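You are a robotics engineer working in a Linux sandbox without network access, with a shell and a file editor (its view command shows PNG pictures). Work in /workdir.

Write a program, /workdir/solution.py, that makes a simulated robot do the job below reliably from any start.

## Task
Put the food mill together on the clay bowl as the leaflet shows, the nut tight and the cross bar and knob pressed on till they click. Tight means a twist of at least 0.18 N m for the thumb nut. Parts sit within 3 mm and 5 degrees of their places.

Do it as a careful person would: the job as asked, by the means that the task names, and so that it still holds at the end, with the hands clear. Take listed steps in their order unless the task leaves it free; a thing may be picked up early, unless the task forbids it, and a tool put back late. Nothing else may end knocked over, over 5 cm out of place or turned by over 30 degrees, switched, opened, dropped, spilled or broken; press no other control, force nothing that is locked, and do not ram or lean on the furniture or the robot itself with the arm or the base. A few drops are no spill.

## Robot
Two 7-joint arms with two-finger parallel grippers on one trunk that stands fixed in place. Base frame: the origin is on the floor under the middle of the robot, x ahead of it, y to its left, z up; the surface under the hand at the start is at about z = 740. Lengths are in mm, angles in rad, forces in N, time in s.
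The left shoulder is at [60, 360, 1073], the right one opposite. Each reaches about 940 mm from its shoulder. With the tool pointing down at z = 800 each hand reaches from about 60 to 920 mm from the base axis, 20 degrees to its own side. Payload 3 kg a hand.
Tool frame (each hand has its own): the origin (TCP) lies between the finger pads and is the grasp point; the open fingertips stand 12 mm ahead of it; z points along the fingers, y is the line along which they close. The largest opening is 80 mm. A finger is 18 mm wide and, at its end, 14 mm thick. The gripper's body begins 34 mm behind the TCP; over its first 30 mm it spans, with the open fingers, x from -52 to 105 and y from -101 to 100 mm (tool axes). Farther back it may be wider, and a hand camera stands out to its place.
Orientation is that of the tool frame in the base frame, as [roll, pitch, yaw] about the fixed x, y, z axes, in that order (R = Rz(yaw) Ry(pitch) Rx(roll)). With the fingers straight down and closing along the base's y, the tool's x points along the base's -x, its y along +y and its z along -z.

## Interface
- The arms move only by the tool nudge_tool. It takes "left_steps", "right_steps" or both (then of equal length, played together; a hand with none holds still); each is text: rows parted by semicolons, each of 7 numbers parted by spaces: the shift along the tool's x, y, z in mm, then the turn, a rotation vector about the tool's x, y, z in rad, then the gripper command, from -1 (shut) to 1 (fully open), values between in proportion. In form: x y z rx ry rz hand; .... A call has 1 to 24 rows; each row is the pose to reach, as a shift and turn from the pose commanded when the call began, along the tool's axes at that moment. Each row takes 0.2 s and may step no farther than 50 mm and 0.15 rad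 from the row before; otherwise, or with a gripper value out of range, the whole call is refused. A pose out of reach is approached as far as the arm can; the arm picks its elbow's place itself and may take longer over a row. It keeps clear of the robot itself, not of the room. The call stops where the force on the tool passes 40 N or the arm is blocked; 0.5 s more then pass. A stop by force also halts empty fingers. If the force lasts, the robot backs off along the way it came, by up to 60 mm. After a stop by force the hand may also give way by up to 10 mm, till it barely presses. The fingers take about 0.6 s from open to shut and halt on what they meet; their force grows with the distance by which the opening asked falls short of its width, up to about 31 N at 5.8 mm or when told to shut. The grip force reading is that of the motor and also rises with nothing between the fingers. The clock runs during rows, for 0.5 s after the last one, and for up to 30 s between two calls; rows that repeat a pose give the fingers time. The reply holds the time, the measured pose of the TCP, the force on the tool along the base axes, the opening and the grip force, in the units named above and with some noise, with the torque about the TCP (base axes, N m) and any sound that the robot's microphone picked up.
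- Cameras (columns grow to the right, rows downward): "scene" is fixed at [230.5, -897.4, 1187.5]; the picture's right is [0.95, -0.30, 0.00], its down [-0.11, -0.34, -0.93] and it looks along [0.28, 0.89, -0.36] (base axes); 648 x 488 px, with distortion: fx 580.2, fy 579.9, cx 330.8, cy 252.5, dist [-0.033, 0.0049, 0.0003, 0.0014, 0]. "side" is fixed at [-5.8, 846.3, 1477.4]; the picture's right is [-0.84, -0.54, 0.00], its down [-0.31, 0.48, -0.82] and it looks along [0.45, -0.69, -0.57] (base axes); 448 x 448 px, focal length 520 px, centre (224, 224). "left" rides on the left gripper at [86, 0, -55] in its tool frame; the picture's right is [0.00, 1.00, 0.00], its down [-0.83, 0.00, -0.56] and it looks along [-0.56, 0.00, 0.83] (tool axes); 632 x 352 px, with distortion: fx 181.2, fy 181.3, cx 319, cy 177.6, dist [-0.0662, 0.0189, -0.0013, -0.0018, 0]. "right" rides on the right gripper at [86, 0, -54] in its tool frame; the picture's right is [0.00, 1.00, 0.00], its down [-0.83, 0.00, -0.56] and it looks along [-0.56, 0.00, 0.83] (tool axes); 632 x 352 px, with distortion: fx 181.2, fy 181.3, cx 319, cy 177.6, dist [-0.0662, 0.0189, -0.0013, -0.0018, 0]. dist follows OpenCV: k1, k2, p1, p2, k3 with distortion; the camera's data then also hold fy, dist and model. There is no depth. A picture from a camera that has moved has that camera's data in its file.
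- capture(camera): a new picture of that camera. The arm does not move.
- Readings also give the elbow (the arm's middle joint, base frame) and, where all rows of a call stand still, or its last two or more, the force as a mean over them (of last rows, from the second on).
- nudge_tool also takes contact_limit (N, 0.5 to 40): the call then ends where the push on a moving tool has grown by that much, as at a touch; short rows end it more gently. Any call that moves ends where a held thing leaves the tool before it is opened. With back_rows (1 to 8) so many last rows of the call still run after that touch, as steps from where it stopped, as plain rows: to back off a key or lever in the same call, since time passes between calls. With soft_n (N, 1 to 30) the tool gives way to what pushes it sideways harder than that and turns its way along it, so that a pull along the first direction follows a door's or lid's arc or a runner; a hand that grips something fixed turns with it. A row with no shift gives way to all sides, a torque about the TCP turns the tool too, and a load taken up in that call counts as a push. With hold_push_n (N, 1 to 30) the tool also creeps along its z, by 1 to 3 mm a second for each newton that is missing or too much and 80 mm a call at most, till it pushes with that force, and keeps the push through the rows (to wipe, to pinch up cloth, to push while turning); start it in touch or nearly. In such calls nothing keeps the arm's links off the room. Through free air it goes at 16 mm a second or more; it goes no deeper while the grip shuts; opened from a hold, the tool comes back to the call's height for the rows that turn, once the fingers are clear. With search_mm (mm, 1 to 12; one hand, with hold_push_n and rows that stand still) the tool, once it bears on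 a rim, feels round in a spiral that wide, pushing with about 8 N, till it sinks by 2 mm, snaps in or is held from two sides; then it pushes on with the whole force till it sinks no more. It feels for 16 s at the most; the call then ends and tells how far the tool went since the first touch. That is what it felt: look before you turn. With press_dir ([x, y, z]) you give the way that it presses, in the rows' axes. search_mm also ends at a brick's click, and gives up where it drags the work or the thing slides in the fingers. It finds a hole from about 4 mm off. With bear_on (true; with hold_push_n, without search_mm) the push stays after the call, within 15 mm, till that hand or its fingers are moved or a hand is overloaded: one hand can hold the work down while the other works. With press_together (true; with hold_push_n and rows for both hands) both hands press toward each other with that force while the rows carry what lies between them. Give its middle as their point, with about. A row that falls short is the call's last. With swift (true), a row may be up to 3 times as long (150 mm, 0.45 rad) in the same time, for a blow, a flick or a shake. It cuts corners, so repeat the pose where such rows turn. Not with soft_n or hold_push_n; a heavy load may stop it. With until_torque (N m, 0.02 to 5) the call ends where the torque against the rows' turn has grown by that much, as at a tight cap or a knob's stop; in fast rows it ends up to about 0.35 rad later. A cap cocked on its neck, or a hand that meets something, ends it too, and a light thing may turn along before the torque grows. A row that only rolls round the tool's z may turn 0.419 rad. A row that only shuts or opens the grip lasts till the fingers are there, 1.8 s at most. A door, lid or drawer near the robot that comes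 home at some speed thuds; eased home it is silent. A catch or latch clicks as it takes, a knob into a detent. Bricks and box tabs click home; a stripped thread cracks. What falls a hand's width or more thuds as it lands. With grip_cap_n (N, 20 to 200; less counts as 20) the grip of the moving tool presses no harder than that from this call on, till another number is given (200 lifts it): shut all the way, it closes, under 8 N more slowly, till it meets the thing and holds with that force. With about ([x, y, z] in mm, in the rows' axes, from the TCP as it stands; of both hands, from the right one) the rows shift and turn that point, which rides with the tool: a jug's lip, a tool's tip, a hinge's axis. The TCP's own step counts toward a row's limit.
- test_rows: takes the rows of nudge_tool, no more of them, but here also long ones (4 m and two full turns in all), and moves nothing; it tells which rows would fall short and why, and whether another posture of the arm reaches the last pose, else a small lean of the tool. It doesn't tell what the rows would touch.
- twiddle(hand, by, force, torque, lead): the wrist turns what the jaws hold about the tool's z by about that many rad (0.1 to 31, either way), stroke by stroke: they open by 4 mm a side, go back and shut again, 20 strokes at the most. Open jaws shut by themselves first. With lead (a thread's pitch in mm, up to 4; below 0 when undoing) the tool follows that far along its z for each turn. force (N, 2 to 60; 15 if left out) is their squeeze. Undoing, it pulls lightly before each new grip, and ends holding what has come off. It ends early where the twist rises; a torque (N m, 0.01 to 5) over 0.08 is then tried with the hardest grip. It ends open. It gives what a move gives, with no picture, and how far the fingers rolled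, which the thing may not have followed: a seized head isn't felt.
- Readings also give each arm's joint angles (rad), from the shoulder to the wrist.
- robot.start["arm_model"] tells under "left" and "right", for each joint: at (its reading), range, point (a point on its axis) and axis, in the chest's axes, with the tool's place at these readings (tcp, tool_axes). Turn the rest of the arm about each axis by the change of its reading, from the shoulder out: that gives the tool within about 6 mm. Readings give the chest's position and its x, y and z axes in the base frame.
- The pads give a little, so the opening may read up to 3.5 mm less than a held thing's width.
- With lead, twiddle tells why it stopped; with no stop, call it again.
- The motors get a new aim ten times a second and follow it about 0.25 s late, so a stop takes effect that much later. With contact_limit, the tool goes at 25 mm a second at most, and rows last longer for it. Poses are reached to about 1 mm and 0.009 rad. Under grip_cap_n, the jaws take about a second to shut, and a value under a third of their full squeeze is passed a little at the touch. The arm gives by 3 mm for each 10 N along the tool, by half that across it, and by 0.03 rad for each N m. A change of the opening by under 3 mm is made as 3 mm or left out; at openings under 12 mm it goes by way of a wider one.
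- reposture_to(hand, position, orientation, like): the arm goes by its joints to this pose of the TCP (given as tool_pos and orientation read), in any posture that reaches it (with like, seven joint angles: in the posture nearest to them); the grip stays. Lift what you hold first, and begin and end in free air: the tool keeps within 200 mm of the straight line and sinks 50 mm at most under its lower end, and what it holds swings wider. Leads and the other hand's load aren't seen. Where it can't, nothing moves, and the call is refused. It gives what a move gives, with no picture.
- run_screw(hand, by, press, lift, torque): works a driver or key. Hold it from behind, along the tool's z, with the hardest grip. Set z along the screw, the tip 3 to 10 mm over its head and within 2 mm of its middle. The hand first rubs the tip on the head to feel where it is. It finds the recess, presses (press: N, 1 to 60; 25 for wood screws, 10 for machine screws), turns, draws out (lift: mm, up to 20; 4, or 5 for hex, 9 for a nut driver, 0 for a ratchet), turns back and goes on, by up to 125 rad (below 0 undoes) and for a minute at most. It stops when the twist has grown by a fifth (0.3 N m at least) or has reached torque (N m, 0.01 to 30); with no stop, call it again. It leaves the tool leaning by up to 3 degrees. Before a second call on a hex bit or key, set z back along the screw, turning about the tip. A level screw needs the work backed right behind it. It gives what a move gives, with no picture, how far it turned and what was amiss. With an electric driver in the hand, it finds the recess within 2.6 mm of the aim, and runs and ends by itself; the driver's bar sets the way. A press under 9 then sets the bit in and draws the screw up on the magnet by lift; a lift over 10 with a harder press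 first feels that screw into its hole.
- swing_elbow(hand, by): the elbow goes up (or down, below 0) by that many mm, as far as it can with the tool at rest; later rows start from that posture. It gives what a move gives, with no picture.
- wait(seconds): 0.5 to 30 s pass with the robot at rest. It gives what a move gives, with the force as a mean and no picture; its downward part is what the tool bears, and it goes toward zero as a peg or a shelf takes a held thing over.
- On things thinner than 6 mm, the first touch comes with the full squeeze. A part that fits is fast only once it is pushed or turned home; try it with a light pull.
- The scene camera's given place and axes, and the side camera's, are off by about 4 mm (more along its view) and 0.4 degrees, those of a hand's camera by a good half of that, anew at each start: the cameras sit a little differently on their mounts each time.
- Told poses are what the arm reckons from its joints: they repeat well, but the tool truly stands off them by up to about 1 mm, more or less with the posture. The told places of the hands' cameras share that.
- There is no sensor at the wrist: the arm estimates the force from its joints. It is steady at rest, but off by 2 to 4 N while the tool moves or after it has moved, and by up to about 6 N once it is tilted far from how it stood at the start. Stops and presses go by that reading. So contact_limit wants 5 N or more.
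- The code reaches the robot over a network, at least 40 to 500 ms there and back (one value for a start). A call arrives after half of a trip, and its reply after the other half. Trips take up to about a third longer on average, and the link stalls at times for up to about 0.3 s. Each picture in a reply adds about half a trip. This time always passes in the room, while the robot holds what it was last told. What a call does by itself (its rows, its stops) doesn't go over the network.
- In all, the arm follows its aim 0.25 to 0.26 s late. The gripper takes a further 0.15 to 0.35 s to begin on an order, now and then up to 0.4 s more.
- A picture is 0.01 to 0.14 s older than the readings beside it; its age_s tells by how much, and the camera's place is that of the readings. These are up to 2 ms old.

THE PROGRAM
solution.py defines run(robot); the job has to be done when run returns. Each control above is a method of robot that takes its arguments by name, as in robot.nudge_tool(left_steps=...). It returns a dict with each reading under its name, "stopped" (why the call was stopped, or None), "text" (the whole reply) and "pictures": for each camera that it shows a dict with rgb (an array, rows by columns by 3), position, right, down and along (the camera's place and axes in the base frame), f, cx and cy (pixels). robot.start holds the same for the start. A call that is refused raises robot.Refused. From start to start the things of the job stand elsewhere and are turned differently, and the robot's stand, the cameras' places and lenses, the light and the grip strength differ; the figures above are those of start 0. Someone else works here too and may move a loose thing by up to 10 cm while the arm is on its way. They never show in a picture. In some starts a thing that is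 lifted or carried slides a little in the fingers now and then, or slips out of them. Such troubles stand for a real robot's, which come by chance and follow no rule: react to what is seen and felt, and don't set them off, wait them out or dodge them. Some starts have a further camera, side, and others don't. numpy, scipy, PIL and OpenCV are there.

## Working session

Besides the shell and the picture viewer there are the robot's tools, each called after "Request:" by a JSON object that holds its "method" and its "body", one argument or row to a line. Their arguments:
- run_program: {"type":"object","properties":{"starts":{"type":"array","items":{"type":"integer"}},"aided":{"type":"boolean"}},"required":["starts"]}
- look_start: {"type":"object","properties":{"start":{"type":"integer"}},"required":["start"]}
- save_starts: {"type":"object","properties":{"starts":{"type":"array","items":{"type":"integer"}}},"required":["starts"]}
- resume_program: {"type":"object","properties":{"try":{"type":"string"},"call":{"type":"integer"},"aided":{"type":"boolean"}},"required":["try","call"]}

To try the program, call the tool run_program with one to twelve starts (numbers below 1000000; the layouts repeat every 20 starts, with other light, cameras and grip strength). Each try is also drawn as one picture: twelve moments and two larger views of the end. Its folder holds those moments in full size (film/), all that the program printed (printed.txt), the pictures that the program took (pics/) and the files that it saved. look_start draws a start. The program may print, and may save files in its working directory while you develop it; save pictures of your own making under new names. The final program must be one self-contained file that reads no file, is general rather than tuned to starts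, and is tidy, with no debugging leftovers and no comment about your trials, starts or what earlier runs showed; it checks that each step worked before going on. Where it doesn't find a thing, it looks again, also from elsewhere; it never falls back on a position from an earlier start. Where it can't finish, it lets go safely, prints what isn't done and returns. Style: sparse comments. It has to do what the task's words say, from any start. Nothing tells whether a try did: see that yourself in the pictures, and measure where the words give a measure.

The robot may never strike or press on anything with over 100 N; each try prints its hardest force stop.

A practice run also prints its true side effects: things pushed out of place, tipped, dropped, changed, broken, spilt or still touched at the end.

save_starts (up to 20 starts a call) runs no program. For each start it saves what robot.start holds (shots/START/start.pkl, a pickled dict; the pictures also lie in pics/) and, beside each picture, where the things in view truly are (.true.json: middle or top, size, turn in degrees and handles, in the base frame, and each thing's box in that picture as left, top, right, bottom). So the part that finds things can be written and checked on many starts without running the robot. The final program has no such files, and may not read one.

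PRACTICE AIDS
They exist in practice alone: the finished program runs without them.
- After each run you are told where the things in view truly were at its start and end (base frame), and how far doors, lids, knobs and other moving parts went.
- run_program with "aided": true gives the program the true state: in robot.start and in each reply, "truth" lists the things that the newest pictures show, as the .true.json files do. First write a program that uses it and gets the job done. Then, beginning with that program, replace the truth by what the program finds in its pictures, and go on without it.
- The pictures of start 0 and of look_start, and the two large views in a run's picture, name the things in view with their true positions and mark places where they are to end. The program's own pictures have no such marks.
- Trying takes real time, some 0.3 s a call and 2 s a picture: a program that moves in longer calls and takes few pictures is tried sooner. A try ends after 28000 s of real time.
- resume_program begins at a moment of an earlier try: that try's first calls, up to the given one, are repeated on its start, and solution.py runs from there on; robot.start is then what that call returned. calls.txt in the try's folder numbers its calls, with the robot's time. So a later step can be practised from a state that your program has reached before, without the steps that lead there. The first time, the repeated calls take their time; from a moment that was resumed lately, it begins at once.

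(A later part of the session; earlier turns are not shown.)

View /workdir/runs/051_start90/film.png

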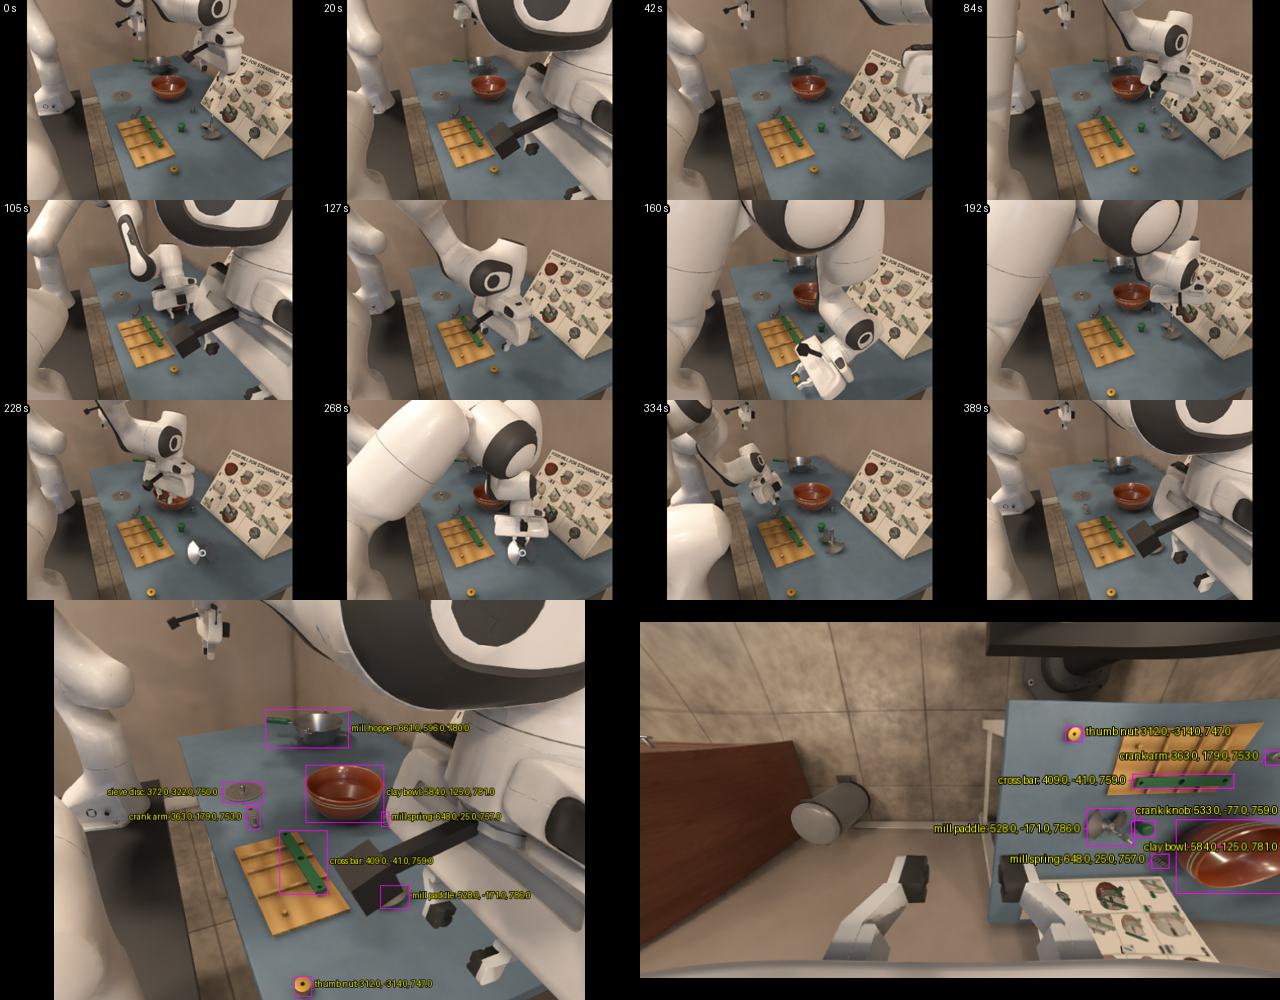

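```bash
cd /workdir && wc -l src/*.py && cat src/h_job.py
```

```text
   96 src/a_geom.py
  122 src/b_shape.py
  181 src/c_parts.py
  298 src/d_vision.py
  212 src/e_arm.py
  176 src/f_plan.py
  215 src/g_scene.py
   86 src/g_screw.py
  645 src/h_job.py
 2031 total


# ---------------------------------------------------------------- the job

Option = collections.namedtuple("Option", "cost arm tool grip goal")
SURVEY = ((380, 110, 0), (680, 130, 0), (760, 430, 0), (600, 470, -1.2))
SECOND_SURVEY = ((450, 0, 0.6), (620, 20, -0.6), (700, 290, 0.6), (420, 330, -0.7))
TAPS = [r * level(2 * math.pi * k / count) for r, count in ((0, 1), (1.2, 6), (0, 1), (2.3, 8)) for k in range(count)]


class Job:
    def __init__(self, robot):
        readings = dict(robot.start)
        self.arms = [Arm(robot, name, readings) for name in ("left", "right")]
        self.scene = Scene()
        self.tried, self.regrips = [], collections.Counter()
        self.aligned = self.centred = False

    # ---- getting about

    def fits_through(self, arm, tool, cloud, margin):
        gaps = list(clearance(arm, tool, arm.gap, cloud))
        if arm.load:
            bulk, pose = arm.load.kind.bulk, tool @ arm.held
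            gaps += [box_gap(pose.inv(cloud), bulk.min(0), bulk.max(0)), pose(bulk)[:, 2].min() - TABLE]
        return min(gaps) > margin

    def obstacles(self, arm, near=None):
        return self.scene.cloud(near, [arm.load.kind] if arm.load else [])

    def travel(self, arm, goal, pause=0):
        """Goes over whatever lies between, and carries no higher than it has to."""
        if not arm.load:
            arm.lift_elbow()
        start, cloud, pace = arm.aim, self.obstacles(arm), 24.0 if arm.load else 40.0
        far = norm((goal.p - start.p)[:2]) > 110 or start.apart(goal)[1] > 0.5
        floor = min(start.p[2], goal.p[2])
        if far and arm.load:
            hang = start.p[2] - (start @ arm.held)(arm.load.kind.bulk)[:, 2].min()
            floor = max(floor, self.scene.loose_top(arm.load.kind) + 12 + hang)
        elif far:
            floor = max(floor, TABLE + 125 if LEAFLET in self.scene.poses else 1075)
        path, needs = [start] + arm.swing(start, goal.at_height(start.p[2]), pace), []
        for pose in path:
            near = cloud[np.linalg.norm(cloud[:, :2] - pose.p[:2], axis=1) < 420]
            z = max(floor, near[:, 2].max(initial=0) + 120)
            while z > floor and self.fits_through(arm, pose.at_height(max(z - 12, floor)), near, 20 if far else 9):
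                z = max(z - 12, floor)
            needs.append(min(z, 1120))
        needs[0], needs[-1] = max(needs[0], start.p[2] * (not far)), max(needs[-1], goal.p[2])
        heights = [min(max(needs[:k + 2]), max(needs[max(k - 1, 0):])) for k in range(len(path))]
        stations = [start] + [pose.at_height(z) for pose, z in zip(path, heights)] + [goal]
        arm.follow([pose for a, b in zip(stations, stations[1:]) if max(a.apart(b)) > 1e-3
                    for pose in straight(a, b, pace + 1)] + [goal] * pause or [goal])

    def park(self, arm):
        try:
            if not arm.parked:
                self.travel(arm, arm.rest)
        except OutOfReach:
            arm.unwind(arm.aim.at_height(arm.rest.p[2]))
            self.travel(arm, arm.rest)

    def make_way(self, arm):
        for other in self.arms:
            if other is not arm:
                self.park(other)

    def look_from(self, arm, tool, offsets):
        """Views from beside and above the tool pose, each drawn in and raised as far as it takes."""
        self.make_way(arm)
        views, cloud = [], self.obstacles(arm, tool.p)
        for aside, above in offsets:
            pose = tool.moved(aside * unit(tool.R[:, 1] * (1, 1, 0)) + above * UP)
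            for _ in range(20):
                if arm.skeleton(pose)[2] < 0 and norm((pose.p - arm.shoulder)[:2]) > 500:
                    pose = pose.moved(8 * unit((arm.shoulder - pose.p) * (1, 1, 0)))
            while pose.p[2] < 1100 and not self.fits_through(arm, pose, cloud, 12):
                pose = pose.raised(10)
            with contextlib.suppress(OutOfReach):
                self.travel(arm, pose, pause=2)
            views.append(arm.look())
        return views

    def survey(self, stations=SURVEY):
        views = []
        for arm in self.arms:
            self.make_way(arm)
            arm.opening, shots = WIDE, []
            for x, y, yaw in stations:
                with contextlib.suppress(OutOfReach):
                    self.travel(arm, hand_pose((x, y * arm.side, 1075), yaw * arm.side, -0.17), pause=2)
                shots.append(arm.shot())
            self.park(arm)
            shots.append(arm.shot())
            if arm.mount is MOUNT:
                arm.calibrate(shots)
            views += [arm.view(*shot) for shot in shots]
        self.scene.survey(views)

    def look_closer(self, arm, kind, guess):
        self.scene.poses[kind] = guess
        above = hand_pose((*guess(kind.middle)[:2], TABLE), heading(guess.p - arm.shoulder), -0.17)
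        if not self.scene.spot(kind, self.look_from(arm, above, ((-90, 190), (90, 190), (0, 150)))):
            del self.scene.poses[kind]

    def require(self, *kinds):
        """Looks for things whose place isn't known: all over the table, and closely where they seem to be."""
        surveys = [SURVEY, SECOND_SURVEY]
        while missing := next((kind for kind in kinds if kind not in self.scene.poses), None):
            if hunch := self.scene.hunches.pop(missing, None):
                self.look_closer(self.nearest_arm(hunch.p), missing, hunch)
            elif surveys:
                self.survey(surveys.pop(0))
            else:
                raise Trouble(f"the {missing.name} was not found")

    # ---- planning

    def takings(self, part, start, poses=None):
        """Ways to grip the part where it lies, the easiest first."""
        kind, options = part.kind, []
        cloud = self.scene.cloud(start.p, poses={**(poses or {}), kind: start})
        grips = [grip for grip in part.grips if grip.takes == kind.posture(start)]
        for arm, pose, grip in itertools.product(self.arms, twins(kind, start), grips):
            tool = pose @ grip.pose
            cost = grip.bother + strain(arm, tool, grip.opening, cloud)
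            if cost < math.inf:
                cost += 1.5 * sum(np.all(np.less(tool.apart(other), (30, 0.4))) for other in self.tried)
                options.append(Option(cost, arm, tool, grip, None))
        return sorted(options, key=first)

    def placings(self, part, takings, goals, poses=None):
        """Those of the takings that can bring the part to one of the goals, the easiest first."""
        if not goals:
            return takings
        takings = [taking for taking in takings if taking.grip.leaves == part.kind.posture(goals[0])
                   and (taking.grip.final or on_table(goals[0]))]
        cloud, costs, options = self.scene.cloud(goals[0].p, [part.kind], poses), {}, []

        def rated(arm, grip, goal):
            tool = (part.release(grip, goal) @ grip.pose).raised(3)
            key = (arm.name, grip.opening, *np.round([*tool.p, *30 * tool.R.ravel()]))
            if key not in costs:
                costs[key] = strain(arm, tool, grip.opening, cloud)
            return costs[key], goal

        for taking in takings:
            cost, goal = min((rated(taking.arm, taking.grip, goal) for goal in goals), key=first)
            if cost < math.inf:
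                options.append(taking._replace(cost=taking.cost + cost, goal=goal))
        return sorted(options, key=first)

    def free_places(self, kind, posture, near):
        """For a few spots of bare table, the poses in which the thing has room there. Handy spots come first."""
        scene, hull = self.scene, cv2.convexHull(np.float32(self.scene.table))
        mill = [seat(HOPPER.bulk) for seat in scene.seats(PARTS[HOPPER])]
        cloud = np.vstack([scene.cloud(without=[kind]), *mill])[::3]
        tree, rest = KDTree(cloud[:, :2]), kind.rests[posture]
        outline, rated, chosen = rest(kind.bulk[::3]), [], []
        for spot in itertools.product(range(300, 900, 35), range(-560, 561, 35)):
            room = (np.linalg.norm(cloud[:, :2] - spot, axis=1) - 0.7 * np.minimum(cloud[:, 2] - TABLE, 100)).min()
            reach = max(norm(arm.shoulder[:2] - spot) for arm in self.arms)
            if room > 25 and cv2.pointPolygonTest(hull, spot, True) > 70:
                rated.append((max(reach - 700, 0) - min(room, 110) + 0.1 * norm(near[:2] - spot), spot))
        for _, spot in sorted(rated):
            if len(chosen) < 6 and all(math.dist(spot, other) > 100 for other in chosen):
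                spins = [upright((*spot, 0), yaw) for yaw in round_yaws()]
                places = [spin @ rest for spin in spins if tree.query(spin(outline)[:, :2])[0].min() > 20]
                if places:
                    chosen.append(spot)
                    yield places

    def first_in_reach(self, part, options):
        for option in sorted(options, key=first)[:60:3]:
            _, arm, tool, grip, goal = option
            self.make_way(arm)
            end = tool if goal is None else part.release(grip, goal) @ grip.pose
            over_tool, over_end = backed(tool, 45).raised(65), backed(end, 45).raised(35)
            if arm.reaches(over_tool, tool, over_tool, over_end, end):
                return option
        return None

    def relays(self, part, takings, posture):
        """Ways to put the part on the table in that posture, at places from which there is a way on."""
        kind, relays = part.kind, []
        any_yaw = kind.turns == ROUND and posture == STANDING
        for places in self.free_places(kind, posture, self.scene.poses[kind].p):
            for goals in [places] if any_yaw else [[place] for place in places[::2]]:
                if there := self.placings(part, takings, goals)[:6]:
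                    stood = [upright((*there[0].goal.p[:2], TABLE), yaw) for yaw in round_yaws()]
                    onward = self.placings(part, self.takings(part, there[0].goal),
                                           self.scene.seats(part) if posture == STANDING else stood)
                    relays += [option._replace(cost=option.cost + best.cost) for option in there for best in onward[:1]]
            if len(relays) > 10:
                break
        note("relays", kind, posture, [(round(o[0], 1), o[1].name) for o in sorted(relays, key=first)[:2]])  # dev
        return relays

    def plan(self, part):
        """A way straight to the part's seat, else to a better place or posture on the table."""
        takings, seats = self.takings(part, self.scene.poses[part.kind]), self.scene.seats(part)
        direct = self.placings(part, takings, seats) if seats else []
        note("options", part.kind, len(takings), [(round(o[0], 1), o[1].name) for o in direct[:2]])  # dev
        choice = self.first_in_reach(part, [option for option in direct if option.cost < 8])
        for posture in sorted({taking.grip.leaves for taking in takings}):
            choice = choice or self.first_in_reach(part, direct + self.relays(part, takings, posture))
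        if not choice:
            raise Trouble(f"there is no way to take the {part.kind.name}")
        return choice

    def teams(self, shaft, towards, cloud):
        """The arms that could hold the crank and turn the nut, the easiest pair first."""
        fork, wrench = holding_poses(shaft, towards)
        teams = []
        for holder, turner in itertools.permutations(self.arms):
            cost = strain(holder, fork, 30, cloud) + strain(holder, backed(fork, 50), 30, cloud)
            cost += max(strain(turner, wrench.moved(spin=k * STROKE * UP), 36, cloud) for k in (-1, 1))
            cost += abs(wrap(heading(holder.shoulder - shaft) - towards)) ** 2
            cost += 4 * max(0, math.cos(heading(turner.shoulder - shaft) - towards))
            if cost < math.inf:
                teams.append((cost, holder, turner))
        return sorted(teams, key=first)

    def choose_hopper_yaw(self):
        """The crank has to point at an arm that can hold it, and the handle must not bar the way to the parts."""
        scene, rated = self.scene, []
        seat, takings = (scene.poses[BOWL] @ PARTS[HOPPER].seat).p, self.takings(PARTS[HOPPER], scene.poses[HOPPER])
        for yaw in round_yaws():
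            mill = {HOPPER: upright(seat, yaw)}
            teams = self.teams(seat + 6 * UP, yaw, scene.cloud(seat, [k for k in PARTS if k is not HOPPER], mill))
            if not teams:
                continue
            cost, bulk = teams[0][0], mill[HOPPER](HOPPER.bulk[::4])
            for kind in (k for k in PARTS if k is not HOPPER and k in scene.poses):
                points = scene.poses[kind](kind.bulk[::4])
                apart = np.linalg.norm(points[:, None, :2] - bulk[:, :2], axis=2).min()
                if apart < 130:
                    taking = self.takings(PARTS[kind], scene.poses[kind], mill)
                    cost += min(taking[0].cost if taking else 20, 20) - 1.5 + 30 * (apart < 8)
            placing = self.placings(PARTS[HOPPER], takings, list(mill.values()))
            rated.append((cost + min(placing[0].cost if placing else 8, 8), yaw, teams[0][1]))
        note("yaws", [(round(c, 1), round(math.degrees(y))) for c, y, _ in sorted(rated, key=first)[:4]])  # dev
        for _, yaw, holder in sorted(rated, key=first):
            fork = holding_poses(seat + 6 * UP, yaw)[0]
            if holder.reaches(backed(fork, 50).raised(60), backed(fork, 50), fork):
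                return yaw
        raise Trouble("no arm could hold the crank")

    def barred_part(self):
        """A part that a hand can take now, but hardly when its turn comes and the mill stands in the way."""
        scene = self.scene
        mill = {BOWL: upright(scene.poses[BOWL].p, scene.hopper_yaw)}
        for kind, part in PARTS.items():
            start = scene.poses.get(kind)
            if start:
                now, later = (np.mean(([o.cost for o in self.takings(part, start, poses)] + [20] * 5)[:5])
                              for poses in ({}, mill))
                if later > max(now + 2, 7):
                    return part
            mill[kind] = mill[part.base] @ part.seat
        return None

    def blocker(self, part):
        """A loose part that leaves the hands no room to take this one."""
        poses = self.scene.poses
        if part.kind in poses and not self.takings(part, poses[part.kind]):
            for kind in (kind for kind in PARTS if kind in poses and kind not in (part.kind, *self.scene.mill)):
                if self.takings(part, poses[part.kind], {kind: Pose()}):
                    return PARTS[kind]
        return None

    # ---- taking and placing

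    def approach(self, part):
        """Brings a hand over the part, and tells how to take it from where it lies now."""
        kind, scene = part.kind, self.scene
< truncated lines 289-327 >
...in() - 4,
                        *clearance(arm, start.moved(step), arm.gap, cloud)) for step in steps]
            return min(*gaps, 3) - 0.02 * norm(shift)

        if on_table(pose) and room(0 * UP) < 0.5:
            shift = max((way * level(a) for way in (0, 15, 30, 50, 75) for a in round_yaws()[::2]), key=room)
            note("lift", arm.load.kind, shift, room(0 * UP), room(shift))  # dev
            arm.move(start.moved(shift + 16 * UP), 5)
        arm.move(arm.aim.raised(25), 6)

    def check_load(self, arm, views):
        """Measures how the part sits in the fingers, and tells whether it sits well."""
        if arm.load.kind is SPRING:
            return True
        support, held = measure_hold(arm.load.kind, arm.held, views)
        if support > 0.33:
            arm.held = held
        return support > 0.33 and held.apart(arm.grip.pose.inv)[1] < 0.13

    def let_go(self, arm, pose):
        self.scene.poses[arm.load.kind] = pose
        arm.jaws(arm.grip.opening)
        arm.move(backed(arm.aim, 45), 12)

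    def set_down(self, arm, goal):
        pose = arm.load.release(arm.grip, goal)
        self.check_load(arm, self.look_from(arm, pose @ arm.held.inv, ((0, 35),)))
        tool = pose @ arm.held.inv
        arm.move(tool.raised(16), 10)
        arm.feel(tool.raised(-4), -UP, 1.8, 6)
        self.let_go(arm, goal)

    def line_up(self, arm, goal):
        """Measures the held part and its seat, and brings the one over the other."""
        part, kind, scene = arm.load, arm.load.kind, self.scene
        top = scene.cloud(without=set(THINGS) - {BOWL, *scene.mill})[:, 2].max()
        hover, side = max(part.lead, top - goal.p[2]) + 18, np.sign(arm.held.p[1])
        asides = (0, 65 * side, 130 * side) if kind is HOPPER else (-32, 32, 0)
        views = self.look_from(arm, goal @ arm.held.inv, [(aside, hover + 8 * (aside != 0)) for aside in asides])
        if not self.check_load(arm, views) and self.regrips[kind] < 2:
            self.regrips[kind] += 1
            raise Trouble(f"the {kind.name} has shifted in the fingers")
        views = [view.without((view.tool @ arm.held)(kind.bulk)) for view in views]
        if kind is not HOPPER:
            scene.spot_mill(views)
        elif not scene.spot(BOWL, views):
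            raise Trouble("the bowl is not where it was")
        if PADDLE in scene.mill:
            scene.refine(CRANK if kind is KNOB else PADDLE, views)
        seat = scene.seat_like(part, goal)
        tool = seat @ arm.held.inv
        note("seat", kind, seat, tool)  # dev
        self.travel(arm, tool.raised(hover))
        arm.settle(tool.raised(max(part.lead, arm.grip.drop) + 4), 12)
        return seat

    def lower(self, arm, seat):
        """Lowers the part, tapping round where it is blocked. Tells whether it has gone in."""
        part, tool = arm.load, seat @ arm.held.inv
        end = arm.grip.drop or -1.5
        for count, tap in enumerate(TAPS[:part.taps]):
            aim = tool.moved(tap, 0.013 * (0, 1, -1)[count % 3] * UP)
            if count:
                arm.follow([arm.aim.raised(3), aim.at_height(arm.aim.p[2] + 3)])
            short = end + arm.feel(aim.raised(end), -UP, 1.8, 9 if part.clicks else 6)
            note("down", part.kind, tap, short)  # dev
            if short < max(part.leeway, end + 4):
                return True
        arm.move(arm.aim.at_height(tool.p[2] + part.lead + 18), 5)
        return False

    def press_home(self, arm):
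        kind, limits = arm.load.kind, [14, 18, 22, 26, 30]
        while "snap" not in arm.heard and "click" not in arm.heard:
            if not limits:
                if kind is BAR:
                    self.turn_over(arm)
                raise Trouble(f"the {kind.name} did not click")
            limit = limits.pop(0)
            arm.feel(arm.aim.raised(-6 - 0.35 * limit), -UP, 1.2, limit)
            note("press", limit, arm.heard, arm.pose)  # dev
        self.scene.fast.add(kind)

    def insert(self, arm, goal):
        part, arm.heard = arm.load, ""
        for _ in range(2):
            seat = self.line_up(arm, goal)
            if self.lower(arm, seat):
                break
        else:
            raise Trouble(f"the {part.kind.name} does not go on")
        if part.clicks:
            self.press_home(arm)
        self.let_go(arm, seat)

    def bring(self, part):
        """Takes the part to its seat, or to a better place on the table."""
        _, arm, tool, grip, goal = self.approach(part)
        self.grasp(part.kind, arm, tool, grip)
        arm.load = part
        self.lift(arm)
        if on_table(goal):
            self.set_down(arm, goal)
        else:
            self.insert(arm, goal)

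    def nearest_arm(self, point):
        return min(self.arms, key=lambda arm: (arm.parked, norm(arm.shoulder - point)))

    def confirm(self, part):
        """Looks whether the part sits in its place. If it doesn't, it counts as a loose thing again."""
        scene, kind = self.scene, part.kind
        middle = scene.poses[kind](kind.middle)
        arm = self.nearest_arm(middle)
        for offsets in (((35, 85), (-35, 85)), ((75, 75), (-75, 75), (0, 55))):
            sits = scene.inspect(part, self.look_from(arm, Pose(middle, arm.aim.R), offsets))
            if sits:
                break
        if kind in scene.fast and sits is False:
            raise Trouble(f"the {kind.name} is fast but sits askew")
        scene.mill = [other for other in scene.mill if other is not kind]
        if kind in scene.fast or (sits and not part.clicks):
            scene.mill = [*(scene.mill or [BOWL]), kind]
        elif sits is None:
            del scene.poses[kind]
        return kind in scene.mill

    def mount(self, part):
        scene, kind = self.scene, part.kind
        for _ in range(7):
            if not (kind in scene.poses and scene.over_bowl(scene.poses[kind]) and self.confirm(part)):
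                self.bring(self.blocker(part) or part)
            elif kind is NUT and kind not in scene.fast:
                self.tighten()
            else:
                return
        raise Trouble(f"the {kind.name} does not stay in its place")

    # ---- the nut

    def fork_crank(self, shaft, towards):
        """One hand takes the crank's pin between its fingers and swings it over the bar. Tells both hands' roles."""
        fork, _ = holding_poses(shaft, self.scene.poses[CRANK].yaw)
        for _, holder, turner in self.teams(shaft, towards, self.scene.cloud(shaft)):
            self.make_way(holder)
            if holder.reaches(backed(fork, 50).raised(60), backed(fork, 50), fork):
                break
        else:
            raise Trouble("no arm can hold the crank")
        holder.opening = 30
        self.travel(holder, backed(fork, 50))
        holder.settle(backed(fork, 30))
        if holder.feel(fork, fork.R[:, 2], 4, 8) > 4:
            raise Trouble("something is in the way to the crank's pin")
        holder.jaws(13)
        holder.move(holding_poses(shaft, towards)[0], 4)
        self.scene.poses[CRANK] = upright(self.scene.poses[CRANK].p, towards)
        return holder, turner

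    def tighten(self):
        scene = self.scene
        shaft, towards = scene.poses[PADDLE].p, scene.poses[HOPPER].yaw + 0.03
        holder, turner = self.fork_crank(shaft, towards)
        wrench = holding_poses(shaft, towards)[1]
        turner.opening = 36
        self.travel(turner, wrench.raised(60))
        turner.settle(wrench.raised(25))
        if turner.feel(wrench, -UP, 4, 8) > 3:
            raise Trouble("something is in the way to the nut")
        screwing = Screwing(holder, turner, wrench, level(towards))
        screwing.run_down()
        screwing.square_crank()
        screwing.pull_tight()
        scene.fast.add(NUT)
        self.clear_hands()

    # ---- taking up play

    def centre(self, part, riders, offsets, off_centre, enough):
        """Slides the part, and the riders with it, to the middle of what bears them. Tells whether they got there."""
        scene, kind = self.scene, part.kind
        for _ in range(5):
            option = self.first_in_reach(part, self.takings(part, scene.poses[kind]))
            if option is None:
                break
            _, arm, tool, grip, _ = option
            arm.opening = grip.opening
            views = self.look_from(arm, Pose(scene.poses[kind](kind.middle), tool.R), offsets)
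            scene.spot_mill(views)
            off = off_centre(views)
            note("off", kind, off)  # dev
            if norm(off) < enough:
                return True
            self.grasp(kind, arm, scene.poses[kind] @ grip.pose, grip, squeeze=20)
            arm.move(arm.aim.moved(off + 0.4 * unit(off)), 5)
            scene.poses.update({rider: scene.poses[rider].moved(off) for rider in riders})
            arm.jaws(grip.opening)
            arm.move(backed(arm.aim, 45), 12)
        return False

    def centre_paddle(self):
        """The sieve has play in the hopper, and the cross bar goes on best over a shaft that stands in the middle."""
        self.centre(PARTS[PADDLE], (SIEVE, PADDLE), ((40, 80), (-40, 80), (0, 70)), self.scene.paddle_off_centre, 1.0)

    def align_crank(self):
        if not self.centre(PARTS[KNOB], (KNOB,), ((-32, 75), (32, 75), (0, 65)), self.scene.knob_off_line, 2.4):
            raise Trouble("the crank can't be set along the bar")
        self.aligned = True

    def centre_mill(self):
        if not self.centre(MILL_BY_BAR, PARTS, ((-110, 76), (110, 76), (0, 76)), self.scene.mill_off_centre, 1.2):
            raise Trouble("the mill can't be set in the middle of the bowl")
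        self.centred = True

    # ---- when things go wrong

    def look_for_lost(self, arm):
        """Looks where the part has come down. Over the bowl it may have fallen into its place."""
        scene, part, pose = self.scene, arm.lost, arm.pose @ arm.held
        note("SLIP", part.kind, pose)  # dev
        arm.lost, arm.opening = None, arm.grip.opening
        over_seat = scene.over_bowl(pose) and scene.seats(part)
        scene.poses[part.kind] = scene.seat_like(part, pose) if over_seat else upright((*pose.p[:2], TABLE), pose.yaw)
        arm.move(arm.aim.raised(40), 12)
        if not over_seat:
            self.look_closer(arm, part.kind, scene.poses[part.kind])

    def turn_over(self, giver):
        """The cross bar looks alike on both sides but clicks only one way up: the other hand takes it from below."""
        part, taker = giver.load, next(arm for arm in self.arms if arm is not giver)
        giver.move(giver.aim.raised(part.lead + 20), 8)
        self.travel(giver, hand_pose((500, 0, 1050), -giver.side * math.pi / 2, math.pi / 2))
        flipped = giver.pose @ giver.held @ Pose(2 * part.kind.middle * UP, turn([math.pi, 0, 0]))
        grip = min((grip for grip in part.grips if norm(flipped(grip.pose.p) - giver.pose.p) > 45),
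                   key=lambda grip: grip.bother - 10 * (flipped @ grip.pose).R[2, 0])
        taker.opening = grip.opening
        self.travel(taker, backed(flipped @ grip.pose, 90))
        taker.move(backed(flipped @ grip.pose, 45))
        self.grasp(part.kind, taker, flipped @ grip.pose, grip)
        giver.jaws(giver.grip.opening)
        taker.load = part
        giver.move(backed(giver.aim, 90), 15)

    def put_aside(self, arm):
        part, grip = arm.load, arm.grip
        arm.move(arm.aim.raised(part.lead + 20), 8)
        for places in self.free_places(part.kind, grip.leaves, arm.aim.p):
            cloud = self.scene.cloud(places[0].p, [part.kind])
            cost, goal = min(((strain(arm, (part.release(grip, goal) @ grip.pose).raised(3), grip.opening, cloud), goal)
                              for goal in places), key=first)
            if cost < math.inf:
                self.set_down(arm, goal)
                return
        raise Trouble(f"there is no room to put the {part.kind.name} down")

    def clear_hands(self):
        """Puts down what the hands carry, and takes them away, the more upright one first."""
        for arm in sorted(self.arms, key=lambda arm: arm.aim.R[2, 2]):
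            if arm.load:
                self.put_aside(arm)
            elif not arm.parked and arm.aim.p[2] < TABLE + 200:
                arm.jaws(max(arm.opening, min(arm.gap + 14, WIDE), 30))
                with contextlib.suppress(OutOfReach):
                    arm.move(backed(arm.aim, 50), 10)
            self.park(arm)

    def persist(self, step, *arguments):
        """Tries the step again after a trouble, unless the same one keeps coming up."""
        troubles = collections.Counter()
        while True:
            try:
                if lost := [arm for arm in self.arms if arm.lost]:
                    self.look_for_lost(lost[0])
                elif troubles:
                    self.clear_hands()
                    if sum(troubles.values()) > 1:
                        self.survey()
                return step(*arguments)
            except Trouble as trouble:
                note("TROUBLE", str(trouble))  # dev
                troubles[str(trouble)] += 1
                if troubles[str(trouble)] > (6 if isinstance(trouble, Slip) else 3) or sum(troubles.values()) > 12:
                    raise
                print(f"Trying again: {trouble}.")

    def give_up(self):
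        with contextlib.suppress(Trouble):
            self.clear_hands()
        for arm in self.arms:
            with contextlib.suppress(Trouble):
                if arm.load:
                    arm.feel(arm.aim.at_height(TABLE), -UP, 5, 7)
                    self.let_go(arm, arm.pose @ arm.held)
                self.park(arm)

    # ---- the whole

    def prepare(self):
        self.require(BOWL, HOPPER)
        for _ in range(3):
            self.scene.hopper_yaw = self.choose_hopper_yaw()
            if (part := self.barred_part()) is None:
                return
            self.bring(part)

    def assemble(self):
        self.persist(self.prepare)
        for part in PARTS.values():
            self.persist(self.mount, part)
            if part.kind is PADDLE:
                self.persist(self.centre_paddle)
        for step in (self.align_crank, self.centre_mill, self.clear_hands):
            self.persist(step)

    def left_to_do(self):
        steps = [f"fit the {kind.name}" for kind in PARTS if kind not in self.scene.mill]
        done = {"tighten the nut": NUT in self.scene.fast, "set the crank along the bar": self.aligned,
                "centre the mill": self.centred, "take the hands away": all(arm.parked for arm in self.arms)}
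        return steps + [step for step in done if not done[step]]


def run(robot):
    job = Job(robot)
    try:
        job.assemble()
    except Trouble as trouble:
        job.give_up()
        print(f"Stopped because {trouble}. Not done: {', '.join(job.left_to_do()) or 'nothing'}.")
    else:
        print("The food mill stands assembled on the bowl.")
```

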